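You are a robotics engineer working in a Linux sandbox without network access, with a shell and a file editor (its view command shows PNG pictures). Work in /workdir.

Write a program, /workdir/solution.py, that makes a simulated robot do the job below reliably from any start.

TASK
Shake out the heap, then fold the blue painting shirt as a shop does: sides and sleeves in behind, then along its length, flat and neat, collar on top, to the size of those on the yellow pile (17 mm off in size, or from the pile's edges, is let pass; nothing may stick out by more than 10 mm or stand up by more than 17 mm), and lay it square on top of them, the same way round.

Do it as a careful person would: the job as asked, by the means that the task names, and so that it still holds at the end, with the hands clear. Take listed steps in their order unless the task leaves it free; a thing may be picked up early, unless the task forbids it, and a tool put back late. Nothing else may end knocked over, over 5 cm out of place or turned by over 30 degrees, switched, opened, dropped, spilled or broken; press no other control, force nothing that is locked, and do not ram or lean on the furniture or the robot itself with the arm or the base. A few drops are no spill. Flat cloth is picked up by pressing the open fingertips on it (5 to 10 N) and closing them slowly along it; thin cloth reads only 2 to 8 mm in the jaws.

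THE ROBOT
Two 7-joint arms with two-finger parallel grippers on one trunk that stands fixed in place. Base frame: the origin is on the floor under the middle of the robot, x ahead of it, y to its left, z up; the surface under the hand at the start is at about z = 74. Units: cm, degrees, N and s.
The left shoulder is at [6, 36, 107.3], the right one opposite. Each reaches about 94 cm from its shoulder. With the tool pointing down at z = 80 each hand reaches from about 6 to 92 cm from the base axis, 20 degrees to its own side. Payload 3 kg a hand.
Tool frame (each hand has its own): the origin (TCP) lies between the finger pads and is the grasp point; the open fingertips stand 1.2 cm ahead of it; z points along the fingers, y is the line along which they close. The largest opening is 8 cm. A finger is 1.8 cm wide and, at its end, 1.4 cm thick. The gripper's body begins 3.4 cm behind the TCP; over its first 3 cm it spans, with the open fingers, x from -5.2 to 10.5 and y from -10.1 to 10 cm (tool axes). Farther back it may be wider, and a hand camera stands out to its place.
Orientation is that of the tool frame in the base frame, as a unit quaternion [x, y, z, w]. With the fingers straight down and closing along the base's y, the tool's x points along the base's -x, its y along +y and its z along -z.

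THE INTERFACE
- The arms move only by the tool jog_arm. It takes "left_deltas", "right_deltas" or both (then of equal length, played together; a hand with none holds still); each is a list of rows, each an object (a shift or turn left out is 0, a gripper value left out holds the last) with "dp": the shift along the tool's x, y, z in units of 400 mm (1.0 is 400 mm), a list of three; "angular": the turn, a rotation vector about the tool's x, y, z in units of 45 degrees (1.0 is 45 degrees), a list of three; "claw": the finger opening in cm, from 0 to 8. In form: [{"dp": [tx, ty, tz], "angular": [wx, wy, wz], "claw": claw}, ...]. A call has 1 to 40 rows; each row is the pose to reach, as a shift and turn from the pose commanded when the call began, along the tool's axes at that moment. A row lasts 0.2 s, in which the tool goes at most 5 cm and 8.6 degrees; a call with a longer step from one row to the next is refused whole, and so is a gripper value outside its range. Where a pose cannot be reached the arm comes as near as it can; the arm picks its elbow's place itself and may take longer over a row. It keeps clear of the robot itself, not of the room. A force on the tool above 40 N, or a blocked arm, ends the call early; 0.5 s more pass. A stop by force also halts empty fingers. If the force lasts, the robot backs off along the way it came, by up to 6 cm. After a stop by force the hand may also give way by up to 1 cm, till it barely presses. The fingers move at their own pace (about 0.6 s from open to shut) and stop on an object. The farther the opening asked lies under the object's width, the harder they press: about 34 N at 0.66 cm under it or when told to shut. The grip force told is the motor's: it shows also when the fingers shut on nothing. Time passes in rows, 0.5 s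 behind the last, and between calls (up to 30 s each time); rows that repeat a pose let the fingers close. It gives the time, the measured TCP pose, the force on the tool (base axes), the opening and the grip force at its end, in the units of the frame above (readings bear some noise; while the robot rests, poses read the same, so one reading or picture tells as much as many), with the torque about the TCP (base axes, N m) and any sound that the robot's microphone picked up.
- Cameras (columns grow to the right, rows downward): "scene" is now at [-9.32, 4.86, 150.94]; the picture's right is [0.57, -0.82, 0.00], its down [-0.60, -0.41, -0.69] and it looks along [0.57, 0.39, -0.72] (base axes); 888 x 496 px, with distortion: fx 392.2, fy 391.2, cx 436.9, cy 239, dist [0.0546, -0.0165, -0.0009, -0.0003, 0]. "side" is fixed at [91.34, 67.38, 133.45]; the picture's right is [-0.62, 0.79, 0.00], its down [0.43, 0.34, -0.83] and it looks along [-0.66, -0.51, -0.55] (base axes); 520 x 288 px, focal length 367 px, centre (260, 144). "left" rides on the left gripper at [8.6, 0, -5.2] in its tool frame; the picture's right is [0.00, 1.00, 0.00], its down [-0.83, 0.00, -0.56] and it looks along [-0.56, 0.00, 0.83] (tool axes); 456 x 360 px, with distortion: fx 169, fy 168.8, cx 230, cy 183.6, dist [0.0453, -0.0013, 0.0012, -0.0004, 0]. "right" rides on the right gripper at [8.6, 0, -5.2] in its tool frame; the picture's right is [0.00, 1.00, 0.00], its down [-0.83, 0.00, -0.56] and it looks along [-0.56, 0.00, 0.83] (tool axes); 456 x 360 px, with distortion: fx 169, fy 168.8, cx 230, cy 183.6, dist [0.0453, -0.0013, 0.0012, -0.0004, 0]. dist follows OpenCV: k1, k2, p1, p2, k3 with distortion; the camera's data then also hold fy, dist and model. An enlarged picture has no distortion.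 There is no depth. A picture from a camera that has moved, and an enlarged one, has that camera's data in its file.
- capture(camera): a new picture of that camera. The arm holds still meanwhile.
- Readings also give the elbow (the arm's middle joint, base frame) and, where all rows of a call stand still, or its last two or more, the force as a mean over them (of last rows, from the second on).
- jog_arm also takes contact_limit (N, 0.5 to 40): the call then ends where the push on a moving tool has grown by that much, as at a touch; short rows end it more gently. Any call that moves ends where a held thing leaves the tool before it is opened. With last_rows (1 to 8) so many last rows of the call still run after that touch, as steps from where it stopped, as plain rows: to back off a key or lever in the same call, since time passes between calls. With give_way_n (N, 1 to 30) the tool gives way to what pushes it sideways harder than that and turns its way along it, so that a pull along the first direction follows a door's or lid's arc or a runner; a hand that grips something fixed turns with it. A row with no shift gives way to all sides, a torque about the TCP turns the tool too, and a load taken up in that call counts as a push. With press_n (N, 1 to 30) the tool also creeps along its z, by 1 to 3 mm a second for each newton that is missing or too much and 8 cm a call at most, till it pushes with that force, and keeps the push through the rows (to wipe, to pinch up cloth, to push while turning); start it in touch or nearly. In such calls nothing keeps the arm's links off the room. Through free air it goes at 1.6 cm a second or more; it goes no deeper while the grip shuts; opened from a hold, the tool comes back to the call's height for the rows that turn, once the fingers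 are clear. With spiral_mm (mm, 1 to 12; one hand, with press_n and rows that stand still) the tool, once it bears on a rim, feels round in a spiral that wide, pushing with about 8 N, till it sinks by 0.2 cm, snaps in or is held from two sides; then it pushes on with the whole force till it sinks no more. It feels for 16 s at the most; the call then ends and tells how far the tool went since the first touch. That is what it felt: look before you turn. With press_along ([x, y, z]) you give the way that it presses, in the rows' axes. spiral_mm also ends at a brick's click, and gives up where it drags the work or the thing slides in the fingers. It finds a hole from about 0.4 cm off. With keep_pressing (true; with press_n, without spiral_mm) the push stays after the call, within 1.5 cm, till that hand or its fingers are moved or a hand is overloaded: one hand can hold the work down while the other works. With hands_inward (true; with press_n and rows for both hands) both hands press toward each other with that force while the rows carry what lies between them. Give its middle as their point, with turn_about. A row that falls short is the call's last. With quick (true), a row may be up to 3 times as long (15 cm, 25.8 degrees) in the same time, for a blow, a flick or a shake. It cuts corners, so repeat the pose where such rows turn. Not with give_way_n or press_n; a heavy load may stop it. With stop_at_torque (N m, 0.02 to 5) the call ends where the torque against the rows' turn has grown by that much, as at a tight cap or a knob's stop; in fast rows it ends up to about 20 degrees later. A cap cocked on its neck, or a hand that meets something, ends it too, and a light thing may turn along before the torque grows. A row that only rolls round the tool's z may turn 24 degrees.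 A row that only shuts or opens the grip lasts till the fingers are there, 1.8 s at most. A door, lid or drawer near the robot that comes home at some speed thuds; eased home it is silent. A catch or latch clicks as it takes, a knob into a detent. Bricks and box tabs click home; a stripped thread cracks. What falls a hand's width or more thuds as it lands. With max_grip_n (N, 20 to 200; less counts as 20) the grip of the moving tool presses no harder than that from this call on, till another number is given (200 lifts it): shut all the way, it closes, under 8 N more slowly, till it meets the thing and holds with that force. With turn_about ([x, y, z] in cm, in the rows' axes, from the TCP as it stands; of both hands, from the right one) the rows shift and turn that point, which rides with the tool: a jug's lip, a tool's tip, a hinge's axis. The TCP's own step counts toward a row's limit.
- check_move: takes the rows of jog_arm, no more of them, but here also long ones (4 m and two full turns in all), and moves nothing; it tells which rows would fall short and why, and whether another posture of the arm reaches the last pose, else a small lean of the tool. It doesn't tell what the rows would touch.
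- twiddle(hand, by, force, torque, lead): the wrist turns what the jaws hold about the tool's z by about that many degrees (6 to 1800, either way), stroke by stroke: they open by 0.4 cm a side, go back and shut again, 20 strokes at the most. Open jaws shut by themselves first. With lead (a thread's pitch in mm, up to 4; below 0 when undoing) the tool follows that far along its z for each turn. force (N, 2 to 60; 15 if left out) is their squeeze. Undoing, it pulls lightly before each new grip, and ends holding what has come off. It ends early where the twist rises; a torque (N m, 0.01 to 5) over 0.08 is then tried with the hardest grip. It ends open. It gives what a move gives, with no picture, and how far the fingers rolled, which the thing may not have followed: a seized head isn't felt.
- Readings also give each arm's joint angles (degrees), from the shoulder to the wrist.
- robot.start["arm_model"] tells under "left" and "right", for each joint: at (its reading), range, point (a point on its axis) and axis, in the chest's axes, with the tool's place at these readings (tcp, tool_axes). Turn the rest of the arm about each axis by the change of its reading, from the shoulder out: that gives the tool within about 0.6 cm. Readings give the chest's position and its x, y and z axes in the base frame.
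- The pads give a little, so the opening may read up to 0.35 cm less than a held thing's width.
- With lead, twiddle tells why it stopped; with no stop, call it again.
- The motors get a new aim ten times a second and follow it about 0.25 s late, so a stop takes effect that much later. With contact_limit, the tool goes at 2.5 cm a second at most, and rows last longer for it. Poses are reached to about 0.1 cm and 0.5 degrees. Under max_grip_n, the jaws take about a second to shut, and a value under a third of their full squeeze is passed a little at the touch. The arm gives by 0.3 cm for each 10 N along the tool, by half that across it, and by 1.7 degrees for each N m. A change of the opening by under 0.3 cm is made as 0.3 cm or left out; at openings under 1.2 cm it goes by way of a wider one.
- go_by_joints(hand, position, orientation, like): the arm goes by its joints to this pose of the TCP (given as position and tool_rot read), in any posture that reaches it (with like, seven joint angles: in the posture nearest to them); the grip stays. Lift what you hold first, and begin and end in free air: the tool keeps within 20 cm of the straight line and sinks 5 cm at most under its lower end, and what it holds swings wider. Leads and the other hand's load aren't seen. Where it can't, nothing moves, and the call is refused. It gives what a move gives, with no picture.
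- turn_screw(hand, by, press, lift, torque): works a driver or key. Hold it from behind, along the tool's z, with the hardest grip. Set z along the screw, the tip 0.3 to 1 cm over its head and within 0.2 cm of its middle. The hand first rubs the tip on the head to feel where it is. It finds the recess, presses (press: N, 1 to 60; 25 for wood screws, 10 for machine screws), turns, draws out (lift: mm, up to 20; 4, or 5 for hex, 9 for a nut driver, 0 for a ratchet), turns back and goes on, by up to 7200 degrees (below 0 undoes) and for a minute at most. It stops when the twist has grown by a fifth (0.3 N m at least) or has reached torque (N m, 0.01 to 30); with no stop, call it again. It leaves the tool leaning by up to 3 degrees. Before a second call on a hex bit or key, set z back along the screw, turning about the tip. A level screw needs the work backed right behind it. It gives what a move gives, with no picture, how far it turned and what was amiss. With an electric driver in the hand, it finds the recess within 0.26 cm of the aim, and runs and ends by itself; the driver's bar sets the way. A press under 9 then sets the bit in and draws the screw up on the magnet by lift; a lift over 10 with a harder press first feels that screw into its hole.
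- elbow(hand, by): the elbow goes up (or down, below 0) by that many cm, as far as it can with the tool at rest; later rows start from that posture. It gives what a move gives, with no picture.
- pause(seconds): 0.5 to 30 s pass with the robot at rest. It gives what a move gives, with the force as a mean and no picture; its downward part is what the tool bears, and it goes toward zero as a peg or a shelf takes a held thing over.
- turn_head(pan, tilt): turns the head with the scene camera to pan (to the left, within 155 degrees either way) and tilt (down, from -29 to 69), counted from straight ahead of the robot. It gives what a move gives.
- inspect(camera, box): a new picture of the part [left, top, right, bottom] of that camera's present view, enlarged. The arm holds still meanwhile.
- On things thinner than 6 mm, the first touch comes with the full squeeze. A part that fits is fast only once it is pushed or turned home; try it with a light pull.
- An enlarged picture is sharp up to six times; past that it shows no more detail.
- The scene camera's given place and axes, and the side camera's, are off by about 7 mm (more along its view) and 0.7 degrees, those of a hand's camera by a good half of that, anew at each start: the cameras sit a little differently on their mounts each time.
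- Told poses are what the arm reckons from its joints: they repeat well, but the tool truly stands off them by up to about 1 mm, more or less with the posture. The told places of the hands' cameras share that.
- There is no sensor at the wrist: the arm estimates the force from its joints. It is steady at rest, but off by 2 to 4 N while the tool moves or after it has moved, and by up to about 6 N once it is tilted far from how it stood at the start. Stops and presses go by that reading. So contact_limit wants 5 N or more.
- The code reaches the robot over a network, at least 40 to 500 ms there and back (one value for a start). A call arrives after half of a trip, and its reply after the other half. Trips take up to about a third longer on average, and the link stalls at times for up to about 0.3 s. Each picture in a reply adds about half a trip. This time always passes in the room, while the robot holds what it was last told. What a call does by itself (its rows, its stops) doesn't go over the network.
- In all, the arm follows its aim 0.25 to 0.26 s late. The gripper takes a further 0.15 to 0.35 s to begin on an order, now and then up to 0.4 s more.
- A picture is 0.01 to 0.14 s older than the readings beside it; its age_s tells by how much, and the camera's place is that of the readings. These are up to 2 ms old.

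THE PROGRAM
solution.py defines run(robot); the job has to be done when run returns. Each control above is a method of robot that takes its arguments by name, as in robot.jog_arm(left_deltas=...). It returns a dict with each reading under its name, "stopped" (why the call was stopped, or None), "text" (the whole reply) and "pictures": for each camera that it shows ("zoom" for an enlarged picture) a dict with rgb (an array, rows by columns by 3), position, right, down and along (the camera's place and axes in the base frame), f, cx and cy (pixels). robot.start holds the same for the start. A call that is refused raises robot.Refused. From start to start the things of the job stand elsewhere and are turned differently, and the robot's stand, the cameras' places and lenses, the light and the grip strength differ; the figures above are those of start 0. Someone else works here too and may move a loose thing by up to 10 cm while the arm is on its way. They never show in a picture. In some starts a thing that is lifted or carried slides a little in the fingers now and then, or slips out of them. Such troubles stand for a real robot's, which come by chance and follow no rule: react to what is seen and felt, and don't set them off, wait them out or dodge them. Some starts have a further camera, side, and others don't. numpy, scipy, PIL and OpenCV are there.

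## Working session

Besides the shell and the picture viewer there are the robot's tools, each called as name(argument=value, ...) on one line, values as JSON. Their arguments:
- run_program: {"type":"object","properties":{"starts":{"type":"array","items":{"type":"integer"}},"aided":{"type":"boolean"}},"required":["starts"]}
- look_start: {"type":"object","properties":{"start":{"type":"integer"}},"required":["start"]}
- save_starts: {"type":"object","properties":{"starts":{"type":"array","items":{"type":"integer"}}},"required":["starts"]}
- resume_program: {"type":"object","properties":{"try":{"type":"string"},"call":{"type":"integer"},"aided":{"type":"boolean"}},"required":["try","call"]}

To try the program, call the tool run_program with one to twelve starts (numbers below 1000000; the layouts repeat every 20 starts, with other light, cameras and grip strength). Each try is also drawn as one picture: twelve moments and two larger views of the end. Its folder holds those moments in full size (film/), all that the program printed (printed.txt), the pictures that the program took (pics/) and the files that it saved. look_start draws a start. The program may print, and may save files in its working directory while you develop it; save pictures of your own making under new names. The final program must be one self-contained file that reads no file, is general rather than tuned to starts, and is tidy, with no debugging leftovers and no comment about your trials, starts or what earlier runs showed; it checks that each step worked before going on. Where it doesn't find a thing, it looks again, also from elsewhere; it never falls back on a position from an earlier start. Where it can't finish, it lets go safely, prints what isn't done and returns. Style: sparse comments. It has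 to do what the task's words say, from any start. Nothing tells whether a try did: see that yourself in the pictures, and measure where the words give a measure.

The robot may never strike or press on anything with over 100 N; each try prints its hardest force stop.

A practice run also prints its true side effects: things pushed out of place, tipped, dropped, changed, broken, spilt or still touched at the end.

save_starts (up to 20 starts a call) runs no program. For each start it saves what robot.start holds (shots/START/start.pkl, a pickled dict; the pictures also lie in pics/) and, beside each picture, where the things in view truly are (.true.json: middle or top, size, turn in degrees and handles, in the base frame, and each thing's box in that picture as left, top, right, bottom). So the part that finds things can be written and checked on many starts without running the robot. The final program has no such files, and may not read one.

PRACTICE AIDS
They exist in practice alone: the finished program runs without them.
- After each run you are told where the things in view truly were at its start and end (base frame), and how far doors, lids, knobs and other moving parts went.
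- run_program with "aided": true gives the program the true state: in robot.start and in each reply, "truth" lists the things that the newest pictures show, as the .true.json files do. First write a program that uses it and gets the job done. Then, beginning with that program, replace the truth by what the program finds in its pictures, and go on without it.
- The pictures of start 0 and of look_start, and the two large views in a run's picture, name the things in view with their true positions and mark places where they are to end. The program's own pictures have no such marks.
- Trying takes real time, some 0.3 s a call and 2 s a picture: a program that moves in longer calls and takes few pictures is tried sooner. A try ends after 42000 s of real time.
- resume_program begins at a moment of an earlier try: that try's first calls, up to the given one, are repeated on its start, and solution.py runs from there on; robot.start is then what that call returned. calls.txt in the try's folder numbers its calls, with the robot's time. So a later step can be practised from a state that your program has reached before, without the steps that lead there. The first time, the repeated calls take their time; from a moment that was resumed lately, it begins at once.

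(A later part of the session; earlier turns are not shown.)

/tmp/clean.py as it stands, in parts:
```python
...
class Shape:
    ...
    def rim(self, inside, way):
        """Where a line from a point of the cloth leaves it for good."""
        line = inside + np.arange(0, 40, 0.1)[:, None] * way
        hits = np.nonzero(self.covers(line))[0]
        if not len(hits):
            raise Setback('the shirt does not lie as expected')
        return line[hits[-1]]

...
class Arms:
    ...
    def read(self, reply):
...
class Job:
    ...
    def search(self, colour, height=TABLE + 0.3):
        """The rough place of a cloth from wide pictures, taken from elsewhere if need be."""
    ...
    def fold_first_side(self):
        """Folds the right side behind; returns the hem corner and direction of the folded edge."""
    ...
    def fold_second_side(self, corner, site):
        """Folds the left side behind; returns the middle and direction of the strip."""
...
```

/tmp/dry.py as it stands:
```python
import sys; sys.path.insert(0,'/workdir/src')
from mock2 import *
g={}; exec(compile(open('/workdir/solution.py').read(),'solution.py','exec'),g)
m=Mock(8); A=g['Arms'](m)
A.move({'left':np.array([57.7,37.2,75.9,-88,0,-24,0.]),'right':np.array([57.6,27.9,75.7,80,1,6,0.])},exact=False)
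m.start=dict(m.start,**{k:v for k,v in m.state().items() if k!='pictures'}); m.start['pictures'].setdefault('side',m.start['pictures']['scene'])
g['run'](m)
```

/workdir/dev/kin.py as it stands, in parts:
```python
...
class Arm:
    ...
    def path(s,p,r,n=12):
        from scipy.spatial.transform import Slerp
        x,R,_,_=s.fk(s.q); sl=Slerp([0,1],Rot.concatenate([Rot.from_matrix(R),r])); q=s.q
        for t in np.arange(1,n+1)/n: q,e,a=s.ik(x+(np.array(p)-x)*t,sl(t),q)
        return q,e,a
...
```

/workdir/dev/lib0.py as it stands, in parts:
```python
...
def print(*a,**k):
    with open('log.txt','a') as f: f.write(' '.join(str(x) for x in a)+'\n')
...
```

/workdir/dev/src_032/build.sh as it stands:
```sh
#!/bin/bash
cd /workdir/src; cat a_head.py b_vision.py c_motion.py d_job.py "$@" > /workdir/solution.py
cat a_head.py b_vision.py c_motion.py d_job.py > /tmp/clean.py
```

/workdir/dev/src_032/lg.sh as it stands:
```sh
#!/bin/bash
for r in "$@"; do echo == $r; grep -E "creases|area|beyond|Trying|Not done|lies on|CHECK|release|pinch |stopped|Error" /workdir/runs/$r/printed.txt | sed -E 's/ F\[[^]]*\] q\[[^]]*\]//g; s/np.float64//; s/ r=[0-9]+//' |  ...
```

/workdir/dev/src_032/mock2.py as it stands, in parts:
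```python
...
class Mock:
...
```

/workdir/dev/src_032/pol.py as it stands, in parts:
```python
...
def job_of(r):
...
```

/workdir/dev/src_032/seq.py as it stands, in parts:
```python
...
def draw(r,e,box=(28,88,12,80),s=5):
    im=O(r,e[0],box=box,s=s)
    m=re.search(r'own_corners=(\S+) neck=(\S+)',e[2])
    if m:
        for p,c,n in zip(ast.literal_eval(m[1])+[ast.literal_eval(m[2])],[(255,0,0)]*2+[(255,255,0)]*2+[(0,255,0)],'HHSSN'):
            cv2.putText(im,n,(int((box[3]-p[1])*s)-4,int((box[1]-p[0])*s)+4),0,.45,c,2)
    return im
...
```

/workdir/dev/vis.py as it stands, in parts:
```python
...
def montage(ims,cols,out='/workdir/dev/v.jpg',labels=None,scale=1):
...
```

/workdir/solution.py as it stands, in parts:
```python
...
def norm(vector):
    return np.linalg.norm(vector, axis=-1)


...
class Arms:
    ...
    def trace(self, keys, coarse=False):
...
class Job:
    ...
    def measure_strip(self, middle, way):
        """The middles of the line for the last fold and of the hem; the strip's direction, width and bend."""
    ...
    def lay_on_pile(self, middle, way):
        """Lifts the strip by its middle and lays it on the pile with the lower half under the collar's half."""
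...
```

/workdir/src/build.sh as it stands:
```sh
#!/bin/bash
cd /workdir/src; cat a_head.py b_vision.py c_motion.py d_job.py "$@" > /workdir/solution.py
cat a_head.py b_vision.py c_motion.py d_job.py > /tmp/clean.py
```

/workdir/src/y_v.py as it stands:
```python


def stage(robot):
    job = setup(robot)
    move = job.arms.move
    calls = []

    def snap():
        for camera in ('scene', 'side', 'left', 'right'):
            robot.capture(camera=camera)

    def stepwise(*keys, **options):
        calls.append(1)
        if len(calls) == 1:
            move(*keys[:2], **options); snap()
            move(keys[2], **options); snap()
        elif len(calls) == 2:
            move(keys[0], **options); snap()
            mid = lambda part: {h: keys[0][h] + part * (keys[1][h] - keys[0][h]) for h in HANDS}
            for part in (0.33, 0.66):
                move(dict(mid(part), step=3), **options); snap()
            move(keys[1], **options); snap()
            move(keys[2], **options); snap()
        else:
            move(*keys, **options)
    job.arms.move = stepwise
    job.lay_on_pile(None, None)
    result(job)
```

```bash
cd /workdir/src; cat >> /tmp/dry.py <<'E'
print(m.warn)
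E
sed -i 's/^m.start=dict/print(A.pose, m.state()["right_joint angles"]); m.start=dict/' /tmp/dry.py; python3 /tmp/dry.py 2>&1 | cut -c1-600 | grep -v capture | sed -n '1,3p;$p'; grep -E "^#(69|70|71) " ../runs/033_start68/printed.txt; ls ../runs/033_start68/film; python3 - <<'E'
import json
print(open('/workdir/runs/033_start68/calls.txt').read()[:300])
E
```

```text
{'left': array([ 5.77255839e+01,  3.72129372e+01,  7.59235433e+01, -8.80016362e+01,
        1.07797813e-02, -2.39927161e+01,  0.00000000e+00]), 'right': array([57.38859686, 27.59496677, 75.7790939 , 79.93564135,  1.30040409,
        6.31301029,  0.        ])} [49.0, 85.6, 5.4, 25.4, -2.5, 63.3, -29.8]
["SHORT  {'right': (0.4, 0.4, 13, [49.0, 86.0, 5.0, 25.0, -2.0, 63.0, -30.0])}", "SHORT stage/lay_on_pile/stepwise/call {'right': (7.2, 11.1, 9, [51.0, 80.0, -0.0, 6.0, 2.0, 85.0, -6.0])}"]
#69 t=204.6 r=2475 lay_on_pile/descend | l [57.5,37.6,76.3] w7.20 F[1,2,1] q[-6,51,35] | r [57.4,27.5,76.2] w7.18 F[0,-3,2] q[4,-4,53] 
#70 t=215.6 r=2768 lay_on_pile/pinch | l [57.7,37.2,75.9] w0.68 F[-1,1,12] q[-5,52,34] | r [57.6,27.9,75.7] w0.70 F[-2,1,10] q[4,-4,53] 
#71 t=219.4 r=2876 lay_on_pile | l [69.8,11.4,104.4] w0.64 F[0,-2,0] q[3,29,31] | r [67.3,1.9,104.2] w0.68 F[-1,0,2] q[-3,-15,26] 
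00_0s.png
01_12s.png
02_31s.png
03_51s.png
04_66s.png
05_90s.png
06_103s.png
07_133s.png
08_156s.png
09_176s.png
10_216s.png
11_236s.png
1 1.2 s turn_head
2 6.0 s jog_arm
3 7.7 s jog_arm
4 7.7 s inspect
5 12.4 s jog_arm
6 14.4 s jog_arm
7 14.5 s inspect
8 15.4 s capture
9 18.1 s jog_arm
10 18.1 s inspect
11 20.6 s jog_arm
12 25.8 s jog_arm
13 30.0 s jog_arm
14 30.1 s inspect
15 30.8 s check_move
16 33.6 s jog_arm
17 42.2 s jog_arm
18
```

```bash
cd /workdir/src; cat > /tmp/dry2.py <<'E'
import sys; sys.path.insert(0,'/workdir/src')
from mock2 import *
np.set_printoptions(precision=1,suppress=True,linewidth=200)
g={}; exec(compile(open('/workdir/solution.py').read(),'solution.py','exec'),g)
m=Mock(8); j=g['setup'](m)
j.arms.pose={'left':np.array([57.7,37.2,75.9,-88,0,-24,0.]),'right':np.array([57.6,27.9,75.7,80,1,6,0.])}
def mv(*keys,**k):
    P=j.arms.trace(keys)
    for l,r in zip(P['left'],P['right']): print(l,'%.1f'%g['stretch']('left',l),r,'%.1f'%g['stretch']('right',r))
    j.arms.pose={h:P[h][-1] for h in P}; print()
j.arms.move=mv; j.lay_on_pile(0,0)
E
python3 /tmp/dry2.py
```

```text
[ 57.6  37.3  77.  -88.2   0.1 -24.    0. ] 44.9 [57.6 27.8 76.9 74.1  1.2  7.1  0. ] 71.8
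[ 57.6  37.3  78.2 -88.4   0.3 -24.    0. ] 44.6 [57.6 27.7 78.1 68.1  1.4  8.2  0. ] 71.2
[ 57.5  37.4  79.3 -88.6   0.4 -24.    0. ] 44.3 [57.6 27.5 79.3 62.2  1.5  9.2  0. ] 70.7
[ 57.4  37.4  80.5 -88.8   0.5 -24.    0. ] 44.0 [57.6 27.4 80.4 56.2  1.7 10.3  0. ] 70.2
[ 57.4  37.4  84.5 -88.8   2.6 -22.8   0. ] 42.7 [57.6 27.4 84.4 56.2  3.5 11.5  0. ] 69.2
[ 57.4  37.4  88.5 -88.8   4.6 -21.6   0. ] 41.8 [57.6 27.4 88.4 56.2  5.2 12.6  0. ] 68.4
[ 57.3  37.4  92.6 -88.8   6.7 -20.4   0. ] 41.1 [57.5 27.4 92.4 56.2  6.9 13.8  0. ] 67.8
[ 57.3  37.4  96.6 -88.8   8.7 -19.1   0. ] 40.9 [57.5 27.3 96.4 56.2  8.7 15.   0. ] 67.4
[ 57.3  37.3 100.6 -88.8  10.8 -17.9   0. ] 41.0 [ 57.5  27.3 100.4  56.2  10.4  16.1   0. ] 67.2
[ 57.2  37.3 104.7 -88.8  12.9 -16.7   0. ] 41.5 [ 57.5  27.3 104.4  56.2  12.1  17.3   0. ] 67.2
[ 58.8  34.1 104.7 -91.   13.7 -17.6   0. ] 42.3 [ 58.7  24.1 104.5  56.2  14.2  16.3   0. ] 65.4
[ 60.4  30.9 104.7 -93.1  14.5 -18.4   0. ] 43.3 [ 59.9  20.9 104.5  56.2  16.3  15.3   0. ] 63.7
[ 62.1  27.6 104.7 -95.3  15.3 -19.2   0. ] 44.5 [ 61.1  17.7 104.6  56.2  18.4  14.3   0. ] 62.1
[ 63.7  24.4 104.8 -97.5  16.1 -20.    0. ] 45.9 [ 62.4  14.6 104.6  56.2  20.4  13.3   0. ] 60.5
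[ 65.3  21.1 104.8 -99.7  16.8 -20.8   0. ] 47.4 [ 63.6  11.4 104.7  56.2  22.5  12.3   0. ] 59.0
[  66.9   17.9  104.8 -101.9   17.6  -21.7    0. ] 49.2 [ 64.8   8.2 104.7  56.2  24.6  11.3   0. ] 57.7
[  68.5   14.7  104.8 -104.1   18.4  -22.5    0. ] 51.0 [ 66.    5.  104.8  56.2  26.7  10.3   0. ] 56.4
[  70.1   11.4  104.9 -106.3   19.2  -23.3    0. ] 53.0 [ 67.3   1.8 104.8  56.2  28.8   9.3   0. ] 55.3

[  70.7   11.2  102.9 -106.3   19.2  -23.3    0. ] 53.3 [ 67.9   1.6 102.8  56.2  28.8   9.3   0. ] 55.3
[  71.3   11.1  100.9 -106.3   19.2  -23.3    0. ] 53.6 [ 68.5   1.5 100.8  56.2  28.8   9.3   0. ] 55.4
[  69.4   11.6   99.  -106.3   19.2  -23.3    0. ] 51.4 [66.6  2.  99.  56.2 28.8  9.3  0. ] 53.9
[  67.5   12.2   97.2 -106.3   19.2  -23.3    0. ] 49.2 [64.7  2.6 97.2 56.2 28.8  9.3  0. ] 52.6
[  65.7   12.7   95.4 -106.3   19.2  -23.3    0. ] 47.1 [62.9  3.1 95.4 56.2 28.8  9.3  0. ] 51.3
[  63.8   13.3   93.6 -106.3   19.2  -23.3    0. ] 45.1 [61.   3.6 93.6 56.2 28.8  9.3  0. ] 50.1
[  61.9   13.8   91.8 -106.3   19.2  -23.3    0. ] 43.2 [59.1  4.2 91.7 56.2 28.8  9.3  0. ] 49.0
[  60.    14.4   90.  -106.3   19.2  -23.3    0. ] 41.3 [57.2  4.7 89.9 56.2 28.8  9.3  0. ] 48.0
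[  58.1   14.9   88.2 -106.3   19.2  -23.3    0. ] 39.5 [55.3  5.3 88.1 56.2 28.8  9.3  0. ] 47.1
[  56.3   15.5   86.4 -106.3   19.2  -23.3    0. ] 37.8 [53.5  5.8 86.3 56.2 28.8  9.3  0. ] 46.3
[  55.    15.8   85.  -106.3   21.6  -24.     0. ] 36.2 [52.1  6.2 85.  56.2 31.2  8.6  0. ] 45.7
[  53.6   16.2   83.7 -106.3   24.   -24.7    0. ] 34.9 [50.8  6.6 83.7 56.2 33.6  7.9  0. ] 45.2
[  52.3   16.6   82.4 -106.3   26.4  -25.4    0. ] 33.7 [49.5  7.  82.4 56.2 36.   7.2  0. ] 44.8
[  51.    17.    81.1 -106.3   28.8  -26.1    0. ] 32.8 [48.2  7.4 81.  56.2 38.4  6.5  0. ] 44.6

[  51.    17.    81.6 -106.3   28.8  -26.1    3. ] 32.6 [48.2  7.4 81.5 56.2 38.4  6.5  3. ] 44.5
[  49.6   17.4   82.1 -106.3   28.8  -26.1    3. ] 31.0 [46.8  7.8 82.  56.2 38.4  6.5  3. ] 43.8
[  48.1   17.8   83.1 -106.3   28.8  -26.1    3. ] 29.2 [45.3  8.2 83.  56.2 38.4  6.5  3. ] 43.0
[  47.6   18.    86.6 -106.3   28.8  -26.1    3. ] 27.5 [44.8  8.4 86.5 56.2 38.4  6.5  3. ] 42.1
[  47.2   18.1   90.1 -106.3   28.8  -26.1    3. ] 26.0 [44.4  8.5 90.  56.2 38.4  6.5  3. ] 41.5
```

```bash
cd /workdir/src; cat > t20.py <<'E'
from pol import *
import json
from scipy.spatial.transform import Rotation as R
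for r in sys.argv[1:]:
    j,E,pic=job_of(r); G={}; exec(open(f'/workdir/runs/{r}/solution.py').read(),G); J=G['Job'](j.robot); J.front=j.front; J.camera_error=j.camera_error
    for e0,e in zip([e for e in E if 'lay_on_pile/see_pile' in e[1]],[e for e in E if 'measure_strip' in e[1]]):
        J.pile=G['Pile'](G['find_cloth'](pic(e0[0]),'yellow',j.front,76.0),78.0)
        sh=G['find_cloth'](pic(e[0]),'blue',j.front); J.see_shirt=lambda p:sh; J.see_pile=lambda:None
        m=J.measure_strip(np.array([59,32]),0); way=m[-3]
        class X(Exception): pass
        def d(plans):
            for gr,rest in plans:
                print(r,e[0],'w %.1f'%m[-2],'twist %.0f tilt %.0f / %.0f'%(gr['right'][3]-way-90,np.linalg.norm(gr['right'][4:6]),np.linalg.norm(gr['left'][4:6])),'off %.1f'%np.linalg.norm(G['fingertips'](gr['right'])-m[0]),'pile w %.1f'%J.pile.width); break
            raise X
        J.descend=d
        try: J.lay_on_pile(np.array([59,32]),0)
        except X: pass
E
./build.sh z_dev.py y_68.py y_v.py; python3 t20.py 031_start21 031_start26 031_start33 032_start27 032_start77 032_start40 033_start68 033_start60 033_start58
```

```text
031_start21 103 w 17.3 twist -0 tilt 8 / 24 off 4.5 pile w 19.3
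031_start26 105 w 16.3 twist -0 tilt 15 / 19 off 3.9 pile w 18.9
031_start33 104 w 16.9 twist -10 tilt 15 / 19 off 4.3 pile w 19.2
032_start27 105 w 16.3 twist 0 tilt 15 / 19 off 3.9 pile w 18.9
032_start27 258 w 16.5 twist 0 tilt 15 / 19 off 4.1 pile w 18.9
032_start77 106 w 16.7 twist -10 tilt 8 / 24 off 4.1 pile w 19.0
032_start40 104 w 16.3 twist -35 tilt 15 / 19 off 3.9 pile w 19.3
033_start68 89 w 17.1 twist -35 tilt 8 / 24 off 4.5 pile w 19.9
033_start60 149 w 17.0 twist -35 tilt 8 / 24 off 4.5 pile w 19.5
033_start60 158 w 16.4 twist 0 tilt 8 / 24 off 4.5 pile w 19.5
033_start58 104 w 17.1 twist 0 tilt 8 / 24 off 4.6 pile w 19.2
```

```bash
cd /workdir/src; sed -E 's/ r=[0-9]+//' ../runs/033_start60/printed.txt | grep -B9 -A8 "fell short" | cut -c1-330; grep -h "CHECK" ../runs/033*/printed.txt | cut -c1-250;  grep -h "go_by_joints" ../runs/033*/printed.txt | cut -c1-200
```

```text
#93 t=340.8 fold_first_side/fold_behind/pinch | l [80.1,30.8,75.6] w0.37 F[0,-3,11] q[-14,16,48] | r [41.2,31.4,75.6] w0.41 F[0,-4,9] q[3,-13,45] 
#94 t=346.1 fold_first_side/fold_behind | l [77.8,26.0,75.8] w0.37 F[2,2,2] q[-13,16,46] | r [38.7,24.9,75.9] w0.41 F[1,1,1] q[1,-14,35] 
#95 t=348.4 fold_first_side/fold_behind/release | l [77.9,23.3,83.7] w3.48 F[0,1,-1] q[-14,14,52] | r [38.8,22.1,83.8] w3.51 F[0,1,-2] q[2,-13,38] 
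#96 t=352.9 fold_second_side/see_shirt/look | l [66.6,35.5,114.3] w7.99 F[1,2,-1] q[-20,7,103] | r [59.7,-28.0,100.0] w7.99 F[0,1,0] q[-10,1,51] 
  #97 inspect left fold_second_side/see_shirt/look
#99 t=359.6 fold_second_side/fold_behind/descend | l [77.9,39.8,76.4] w4.00 F[-1,3,0] q[-16,19,45] | r [37.7,38.9,76.3] w5.00 F[-2,1,-1] q[-2,-19,56] 
#100 t=363.0 fold_second_side/fold_behind/pinch | l [78.0,38.2,75.6] w0.55 F[0,3,9] q[-16,19,44] | r [38.2,37.0,75.6] w0.33 F[-1,2,11] q[-3,-20,49] 
#101 t=367.7 fold_second_side/fold_behind | l [77.9,38.9,76.0] w0.33 F[1,2,1] q[-15,18,45] | r [38.0,37.4,75.9] w0.33 F[-3,1,0] q[-2,-20,51] 
#102 t=369.8 fold_second_side/fold_behind/release | l [77.8,41.6,75.9] w3.55 F[0,1,0] q[-15,18,46] | r [37.9,39.5,75.9] w3.55 F[-2,0,-1] q[-4,-16,62] 
Trying again, as the left hand fell short.
#103 t=372.0 recover/let_go/release | l [77.9,41.6,83.9] w3.96 F[0,2,0] q[-16,16,52] | r [37.9,39.4,83.8] w4.03 F[-1,0,-3] q[-4,-17,61] 
#104 t=376.9 fold_second_side/see_shirt/look | l [66.5,35.6,114.3] w7.96 F[1,2,0] q[-18,6,102] | r [59.9,-28.0,99.8] w7.99 F[0,2,0] q[-13,2,51] 
  #105 inspect left fold_second_side/see_shirt/look
#107 t=384.7 fold_second_side/fold_behind/descend | l [78.3,40.6,76.2] w3.96 F[2,1,1] q[-15,18,46] | r [39.3,38.7,76.5] w5.00 F[0,0,0] q[-3,-13,48] 
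#108 t=387.6 fold_second_side/fold_behind/pinch | l [78.5,39.0,75.7] w0.44 F[-1,4,11] q[-15,18,45] | r [39.8,37.1,75.8] w0.37 F[0,4,9] q[-4,-14,42] 
#109 t=392.2 fold_second_side/fold_behind | l [78.9,39.8,76.0] w0.44 F[1,1,2] q[-9,11,47] | r [39.3,37.1,75.9] w0.33 F[0,0,1] q[-3,-14,45] 
#110 t=394.5 fold_second_side/fold_behind/release | l [78.7,42.5,83.9] w3.51 F[1,2,-1] q[-10,9,53] | r [39.2,39.7,83.8] w3.55 F[0,1,-1] q[-2,-13,56] 
#111 t=398.7 lay_on_pile/see_pile/look | l [65.8,10.0,102.4] w7.96 F[1,2,-1] q[-2,8,89] | r [59.9,-28.1,99.8] w7.96 F[0,1,-1] q[-12,2,51] 
#130 t=462.4 r=6098 go_by_joints | l [65.6,10.1,102.3] w7.99 F[1,0,0] q[-53,36,96] | r [60.0,-28.0,100.0] w7.99 F[0,0,-1] q[8,-1,52] 
```

```bash
cd /workdir/src; ./build.sh z_dev.py y_all.py; cat > t21.py <<'E'
from pol import *
unit,norm,heading=g['unit'],g['norm'],g['heading']
ims=[];lab=[]
for r in sys.argv[1:]:
    j,E,pic=job_of(r); j.pile.width=18.9
    for e in E:
        if not re.search('inspect.*fold_(first|second)',e[1]): continue
        sh=g['find_cloth'](pic(e[0]),'blue',j.front); j.see_shirt=lambda *p:sh; out=[]
        j.fold_behind=lambda *a:out.extend(a)
        try:
            if 'first' in e[1]: edge=j.fold_first_side()
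            else: j.fold_second_side(*edge)
        except g['Setback'] as s: print(r,e[0],s)
        c=g['find_collar'](sh,40); im=draw(r,e,box=(62,86,14,58),s=11); f=lambda p:(int((58-p[1])*11),int((86-p[0])*11)); txt=''
        if out:
            line,side=out[1],out[3]; along=unit(heading(line[1]-line[0])); top=sh.rim(np.mean(line,0),along); cv2.circle(im,f(top),4,(255,0,255),-1)
            if c:
                corner=c.middle+side*c.width/2*unit(c.facing+90); i0=np.argmin(norm(sh.outline-corner)); i1=np.argmin(norm(sh.outline-top)); n=len(sh.outline)
                arc=((i1-i0)*side+n//2)%n-n//2; txt='arc %.1f dist %.1f m %.1f w %.1f'%(arc*.25,norm(top-corner),c.misfit,c.width); cv2.circle(im,f(corner),4,(255,255,0),-1)
        print(r,e[0],e[1][13:24],txt); ims.append(im); lab.append(f'{r[-7:]} p{e[0]} {txt}')
montage(ims,4,labels=lab)
E
python3 t21.py 031_start21 031_start26 031_start33 032_start27 032_start77 032_start40 032_start48 033_start68 033_start60 033_start58 033_start41
```

```text
031_start21 84 fold_first_ arc 4.0 dist 4.0 m 3.6 w 9.3
031_start21 93 fold_second arc 4.2 dist 4.2 m 2.7 w 10.1
031_start26 86 fold_first_ arc 3.5 dist 3.6 m 2.8 w 9.5
031_start26 95 fold_second arc 3.2 dist 3.1 m 2.2 w 10.1
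031_start33 85 fold_first_ arc 3.8 dist 3.7 m 3.2 w 10.1
031_start33 94 fold_second arc 3.8 dist 3.6 m 3.0 w 10.0
032_start27 86 fold_first_ arc 3.8 dist 3.9 m 4.4 w 9.0
032_start27 95 fold_second arc 4.0 dist 3.9 m 1.4 w 10.1
032_start27 240 fold_first_ arc 3.5 dist 3.5 m 8.6 w 9.5
032_start27 248 fold_second arc 3.2 dist 3.3 m 3.7 w 9.7
032_start77 87 fold_first_ arc 3.5 dist 3.5 m 1.2 w 9.9
032_start77 96 fold_second arc 3.8 dist 3.6 m 3.0 w 10.0
032_start40 84 fold_first_ arc 3.0 dist 3.1 m 2.0 w 10.6
032_start40 93 fold_second arc 3.2 dist 3.2 m 1.3 w 10.4
032_start40 190 fold_first_ arc 3.2 dist 3.2 m 2.4 w 10.3
032_start40 198 the first side is not folded in
032_start40 198 fold_second 
032_start48 82 fold_first_ arc 3.5 dist 3.4 m 1.0 w 10.2
032_start48 91 fold_second arc 3.8 dist 3.7 m 11.6 w 10.4
033_start68 70 fold_first_ arc 3.8 dist 3.7 m 3.1 w 10.3
033_start68 79 fold_second arc 3.5 dist 3.5 m 2.6 w 10.6
033_start60 121 fold_first_ arc 3.5 dist 3.6 m 3.6 w 9.9
033_start60 129 fold_second arc 2.2 dist 2.2 m 1.9 w 10.0
033_start60 138 fold_second arc 0.5 dist 0.5 m 18.1 w 10.7
033_start58 85 fold_first_ arc 3.5 dist 3.4 m 4.4 w 9.7
033_start58 94 fold_second arc 3.2 dist 3.2 m 3.9 w 10.0
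033_start41 106 fold_first_ arc 3.5 dist 3.6 m 5.1 w 10.9
033_start41 114 the first side is not folded in
033_start41 114 fold_second 
033_start41 117 the first side is not folded in
033_start41 117 fold_second 
033_start41 119 the first side is not folded in
033_start41 119 fold_second 
```

View /workdir/dev/v.jpg

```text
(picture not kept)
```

```bash
cd /workdir/src; ls -la; wc -l a_head.py b_vision.py c_motion.py d_job.py; cat a_head.py; cat c_motion.py
```

```text
total 276
drwxr-xr-x 2 agent agent  4096 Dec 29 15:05 .
drwxr-xr-x 9 agent agent  4096 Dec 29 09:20 ..
-rw-r--r-- 1 agent agent  1915 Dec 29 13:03 a_head.py
-rw-r--r-- 1 agent agent 11948 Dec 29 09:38 b_vision.py
-rwxr-xr-x 1 agent agent   167 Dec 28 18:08 build.sh
-rw-r--r-- 1 agent agent  8187 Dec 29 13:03 c_motion.py
-rw-r--r-- 1 agent agent 33235 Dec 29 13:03 d_job.py
-rw-r--r-- 1 agent agent   239 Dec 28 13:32 ed.py
-rw-r--r-- 1 agent agent   977 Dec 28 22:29 faces.py
-rw-r--r-- 1 agent agent  1277 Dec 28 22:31 faces2.py
-rw-r--r-- 1 agent agent   700 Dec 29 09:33 fin.py
-rwxr-xr-x 1 agent agent   113 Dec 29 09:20 keep.sh
-rwxr-xr-x 1 agent agent   250 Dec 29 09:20 lg.sh
-rw-r--r-- 1 agent agent  9117 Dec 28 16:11 mock2.py
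-rw-r--r-- 1 agent agent  6915 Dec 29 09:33 mock3.py
-rw-r--r-- 1 agent agent  2405 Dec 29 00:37 pol.py
-rw-r--r-- 1 agent agent  1273 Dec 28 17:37 seq.py
-rw-r--r-- 1 agent agent  1033 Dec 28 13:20 t1.py
-rw-r--r-- 1 agent agent   316 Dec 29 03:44 t10.py
-rw-r--r-- 1 agent agent   488 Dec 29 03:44 t11.py
-rw-r--r-- 1 agent agent   685 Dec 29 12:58 t12.py
-rw-r--r-- 1 agent agent   751 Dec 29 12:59 t13.py
-rw-r--r-- 1 agent agent  1047 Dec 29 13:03 t14.py
-rw-r--r-- 1 agent agent   419 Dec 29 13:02 t15.py
-rw-r--r-- 1 agent agent   269 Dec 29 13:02 t16.py
-rw-r--r-- 1 agent agent   412 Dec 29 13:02 t17.py
-rw-r--r-- 1 agent agent   711 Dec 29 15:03 t18.py
-rw-r--r-- 1 agent agent   653 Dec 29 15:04 t19.py
-rw-r--r-- 1 agent agent   765 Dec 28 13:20 t2.py
-rw-r--r-- 1 agent agent  1068 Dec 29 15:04 t20.py
-rw-r--r-- 1 agent agent  1296 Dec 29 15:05 t21.py
-rw-r--r-- 1 agent agent   187 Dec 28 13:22 t3.py
-rw-r--r-- 1 agent agent   188 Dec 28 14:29 t4.py
-rw-r--r-- 1 agent agent   838 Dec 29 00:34 t5.py
-rw-r--r-- 1 agent agent  1384 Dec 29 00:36 t6.py
-rw-r--r-- 1 agent agent   813 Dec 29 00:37 t7.py
-rw-r--r-- 1 agent agent   281 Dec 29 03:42 t8.py
-rw-r--r-- 1 agent agent   991 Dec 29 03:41 t9.py
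-rw-r--r-- 1 agent agent   472 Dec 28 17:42 tc.py
-rw-r--r-- 1 agent agent   898 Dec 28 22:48 tf.py
-rw-r--r-- 1 agent agent   920 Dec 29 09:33 tr.py
-rw-r--r-- 1 agent agent  1234 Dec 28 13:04 tv.py
-rw-r--r-- 1 agent agent  1819 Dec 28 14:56 v.py
-rw-r--r-- 1 agent agent  1665 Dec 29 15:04 y_68.py
-rw-r--r-- 1 agent agent  2254 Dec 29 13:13 y_all.py
-rw-r--r-- 1 agent agent   711 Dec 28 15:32 y_back.py
-rw-r--r-- 1 agent agent   255 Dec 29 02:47 y_e.py
-rw-r--r-- 1 agent agent   806 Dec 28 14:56 y_pat.py
-rw-r--r-- 1 agent agent  1352 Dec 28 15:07 y_pin.py
-rw-r--r-- 1 agent agent   384 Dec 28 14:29 y_place.py
-rw-r--r-- 1 agent agent   870 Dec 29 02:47 y_res.py
-rw-r--r-- 1 agent agent  1684 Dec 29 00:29 y_t.py
-rw-r--r-- 1 agent agent   871 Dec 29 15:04 y_v.py
-rw-r--r-- 1 agent agent   505 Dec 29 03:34 z.py
-rw-r--r-- 1 agent agent  3515 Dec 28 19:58 z_dev.py
   64 a_head.py
  245 b_vision.py
  182 c_motion.py
  598 d_job.py
 1089 total
"""Shakes out the blue shirt, folds it like the yellow ones and lays it on their pile.

Lengths are in cm and angles in degrees, in the base frame. A hand's pose is the array
[x, y, z, yaw, lean_x, lean_y, opening]: at yaw 0 the fingers close along y and the camera is
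toward -x; the lean points where the fingers point, and its length is their tilt.
"""
from contextlib import suppress
from functools import cached_property
from itertools import cycle, product

import cv2
import numpy as np
from scipy import ndimage as ndi
from scipy.spatial.transform import Rotation

TABLE = 74.0
TIME_LIMIT = 1200
TIME_TO_REFOLD = 400
HANDS = ('left', 'right')
SHOULDER = {'left': np.array([6, 36, 107.3]), 'right': np.array([6, -36, 107.3])}
DOWN = Rotation.from_quat([0, 1, 0, 0])
HAND_CAMERA = np.array([8.6, 0, -5.2])
HAND_HULL = np.array([[10.4, 2, -3.9], [10.4, -2, -3.9], [3, 10, -3.7], [3, -10, -3.7],
                      [-3, 10, -3.7], [-3, -10, -3.7], [-5.2, 0, -3.4]])
ELBOW_UP = [0, 0, 0, 120, 0, 60, 0]
PARK = np.array([60., -28, 100, 20, 0, 0, 8])
WORK_AREA = np.array([60., 42])
SPREAD = 2.05  # by this much the folded strip widens when it is lifted and laid again
CELL = 0.2
GRID = np.stack(np.meshgrid(np.arange(24, 104, CELL), np.arange(-24, 92, CELL), indexing='ij'), -1)


class Setback(Exception):
    """A step did not come out as planned."""


class OutOfReach(Setback):
    """No planned grip can be taken."""


def unit(angle):
    return np.array([np.cos(np.radians(angle)), np.sin(np.radians(angle))])


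def axes_of(angle):
    return np.array([unit(angle), unit(angle + 90)])


def heading(vector):
    return np.degrees(np.arctan2(vector[1], vector[0]))


def near(angle, middle, period=360):
    return (angle - middle + period / 2) % period - period / 2 + middle


def norm(vector):
    return np.linalg.norm(vector, axis=-1)


def peak(points, score):
    return points[np.argmax(score)]


# ---------------------------------------------------------------- moving

def attitude(pose):
    yaw, lean_x, lean_y = np.radians(pose[3:6])
    return Rotation.from_rotvec([lean_y, -lean_x, 0]) * Rotation.from_rotvec([0, 0, yaw]) * DOWN


def tips_at(point, height, yaw, lean=(0, 0), opening=0.0):
    """The pose that has the fingertips around a point, with their lowest edge at this height."""
    pose = np.r_[point, 0, yaw, lean, opening].astype(float)
    axes = attitude(pose).as_matrix()
    pose[:2] -= 0.9 * axes[:2, 2]
    pose[2] = height + np.abs(axes[2]) @ (0.9, opening / 2 + 1.4, 1.2)
    return pose


def fingertips(pose):
    return pose[:2] + 0.9 * attitude(pose).apply([0, 0, 1])[:2]


def shifted(pose, way=(0, 0), up=0.0, opening=None):
    pose = pose + np.r_[way, up, 0, 0, 0, 0]
    if opening is not None:
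        pose[6] = opening
    return pose


def stretch(hand, pose):
    """Distance from shoulder to wrist; the arm is straight at about 71.7."""
    axis = attitude(pose).apply([0, 0, 1])
    arm = pose[:3] - 21 * axis - SHOULDER[hand]
    return np.hypot(norm(arm - (arm @ axis) * axis) - 8.8, arm @ axis)


def outward(hand, point):
    return heading(point[:2] - SHOULDER[hand][:2])


def easy_yaw(hand, point):
    """The yaw in the middle of the wrist's range."""
    return outward(hand, point) + (30 if hand == 'right' else -30)


def turn_between(a, b):
    return abs(b[3] - a[3]) + norm(b[4:6] - a[4:6])


class Arms:
    """Moves the hands in step through keys: dicts of a pose per hand and, if wanted, a 'step' per row."""

    def __init__(self, robot):
        self.robot = robot
        self.pose = {hand: np.r_[np.zeros(6), robot.start[hand + '_grip_width']] for hand in HANDS}
        self.read(robot.start)

    def read(self, reply):
        self.state = reply
        for hand in HANDS:
            turn = Rotation.from_quat(reply[hand + '_tool_rot'])
            axis = turn.apply([0, 0, 1])
            lean = np.degrees(np.arctan2(norm(axis[:2]), -axis[2])) * unit(heading(axis))
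            yaw = -(attitude(np.r_[0, 0, 0, 0, lean]).inv() * turn).as_rotvec(degrees=True)[2]
            old = self.pose[hand]
            self.pose[hand] = np.r_[reply[hand + '_position'], near(yaw, old[3]), lean, old[6]]

    def grip(self, hand):
        return self.state[hand + '_grip_width']

    def holds(self, hand):
        return self.pose[hand][6] == 0 and self.grip(hand) > 0.08

    def trace(self, keys, coarse=False):
        paths = {hand: [self.pose[hand]] for hand in HANDS if any(hand in key for key in keys)}
        for key in keys if paths else ():
            step, turn = (30, 45) if coarse else (key.get('step', 4.6), 8.4)
            legs = [(path, key.get(hand, path[-1])) for hand, path in paths.items()]
            count = max(int(max(norm(end[:3] - path[-1][:3]) / step, turn_between(path[-1], end) / turn)) + 1
                        for path, end in legs)
            for path, end in legs:
                leg = np.linspace(path[-1], end, count + 1)[1:]
                leg[:, 6] = end[6]
                path.extend(leg)
        return {hand: path[1:] for hand, path in paths.items()}

    def rows(self, paths):
        calls = {}
        for hand, path in paths.items():
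            start = self.pose[hand]
            back, opening, turn = attitude(start).inv(), start[6], np.zeros(3)
            rows = calls[hand + '_deltas'] = []
            for pose in path:
                short = (back * attitude(pose)).as_rotvec(degrees=True)
                turn = min(short, short * (1 - 360 / max(norm(short), 1e-6)), key=lambda way: norm(way - turn))
                rows.append({'dp': (back.apply(pose[:3] - start[:3]) / 40).tolist(), 'angular': (turn / 45).tolist()})
                if pose[6] != opening:
                    opening = rows[-1]['claw'] = float(pose[6])
        return calls

    def reaches(self, keys):
        paths = {hand: path[:40] for hand, path in self.trace(keys, coarse=True).items()}
        return 'every row is in reach' in self.robot.check_move(**self.rows(paths))['text']

    def jog(self, paths, **options):
        try:
            reply = self.robot.jog_arm(**self.rows(paths), **options)
        except self.robot.Refused as refusal:
            raise Setback(f'a move was refused: {refusal}') from refusal
        for hand, path in paths.items():
            self.pose[hand] = path[-1]
        self.read(reply)
        if reply['stopped']:
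            raise Setback(f"a move was stopped: {reply['stopped']}")

    def move(self, *keys, holding=(), exact=True):
        paths = self.trace(keys)
        while any(paths.values()):
            count = max(1, min(sum(turn_between(self.pose[hand], pose) < 165 for pose in path[:40])
                               for hand, path in paths.items()))
            self.jog({hand: path[:count] for hand, path in paths.items()})
            for hand, path in paths.items():
                if exact and norm(self.pose[hand][:3] - path[count - 1][:3]) > 1.5:
                    raise Setback(f'the {hand} hand fell short')
            paths = {hand: path[count:] for hand, path in paths.items()}
        self.check(holding)

    def check(self, hands):
        for hand in hands:
            if not self.holds(hand):
                raise Setback(f'the {hand} hand has no hold of the cloth')

    def shake(self, hands, depth, times):
        paths = {hand: [shifted(self.pose[hand], up=-depth), self.pose[hand]] * times + [self.pose[hand]] * 2
                 for hand in hands}
        self.jog(paths, quick=True)
        self.check(hands)

    def pull_taut(self, most):
        """Moves the left hand away from the right one until the cloth pulls; returns their distance."""
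        apart = fingertips(self.pose['left']) - fingertips(self.pose['right'])
        way, start = unit(heading(apart)), self.pose['left']
        path = [shifted(start, way * more) for more in np.arange(0.5, most - norm(apart), 0.5)[:40]]
        if path:
            with suppress(Setback):
                self.jog({'left': path}, contact_limit=5)
        self.check(HANDS)
        return norm(fingertips(self.pose['left']) - fingertips(self.pose['right'])) - 1

    def pinch(self, hands, force, creep=np.zeros(2), wait=1):
        """Presses the open fingertips on the cloth and, after some rows, shuts them; creep keeps one in place."""
        count = int((max(self.pose[hand][6] for hand in hands) - 1.2) / 0.5)
        paths = {}
        for hand in hands:
            pose = self.pose[hand]
            openings = [*[pose[6]] * wait, *np.linspace(pose[6], 1.2, count + 1), 0]
            paths[hand] = [shifted(pose, creep * (pose[6] - max(opening, 0.6)) / 2, 0, opening) for opening in openings]
        self.jog(paths, press_n=force)
        # A row that falls short ends the call before the jaws are shut.
        ajar = [hand for hand in hands if self.grip(hand) > 1.1]
        for hand in ajar:
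            self.pose[hand][6] = self.grip(hand)
        self.move({hand: shifted(self.pose[hand], opening=0) for hand in ajar}, holding=hands)

    def release(self, hands, sweep=np.zeros(2), opening=4.0, rise=8):
        """Opens, strokes the pinched ridge flat and rises."""
        low = {}
        for hand in hands:
            pose = self.pose[hand]
            low[hand] = shifted(pose, up=abs(attitude(pose).as_matrix()[2, 1]) * opening / 2, opening=opening)
        self.move(low, *({hand: shifted(low[hand], sweep * part, up) for hand in hands}
                         for part, up in ((0.5, 0), (1, 0), (1, rise))))

    def settle(self, hand, pose):
        """Goes to a pose by the joints if the arm has not got there, or only in a twisted posture."""
        joints = self.state[hand + '_joint angles']
        if abs(joints[2]) > 60 or abs(joints[4]) > 90 or norm(self.pose[hand][:3] - pose[:3]) > 1.5:
            with suppress(self.robot.Refused):
                reply = self.robot.go_by_joints(hand=hand, position=pose[:3].tolist(), like=ELBOW_UP,
                                                orientation=attitude(pose).as_quat().tolist())
                self.pose[hand] = pose
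                self.read(reply)
```

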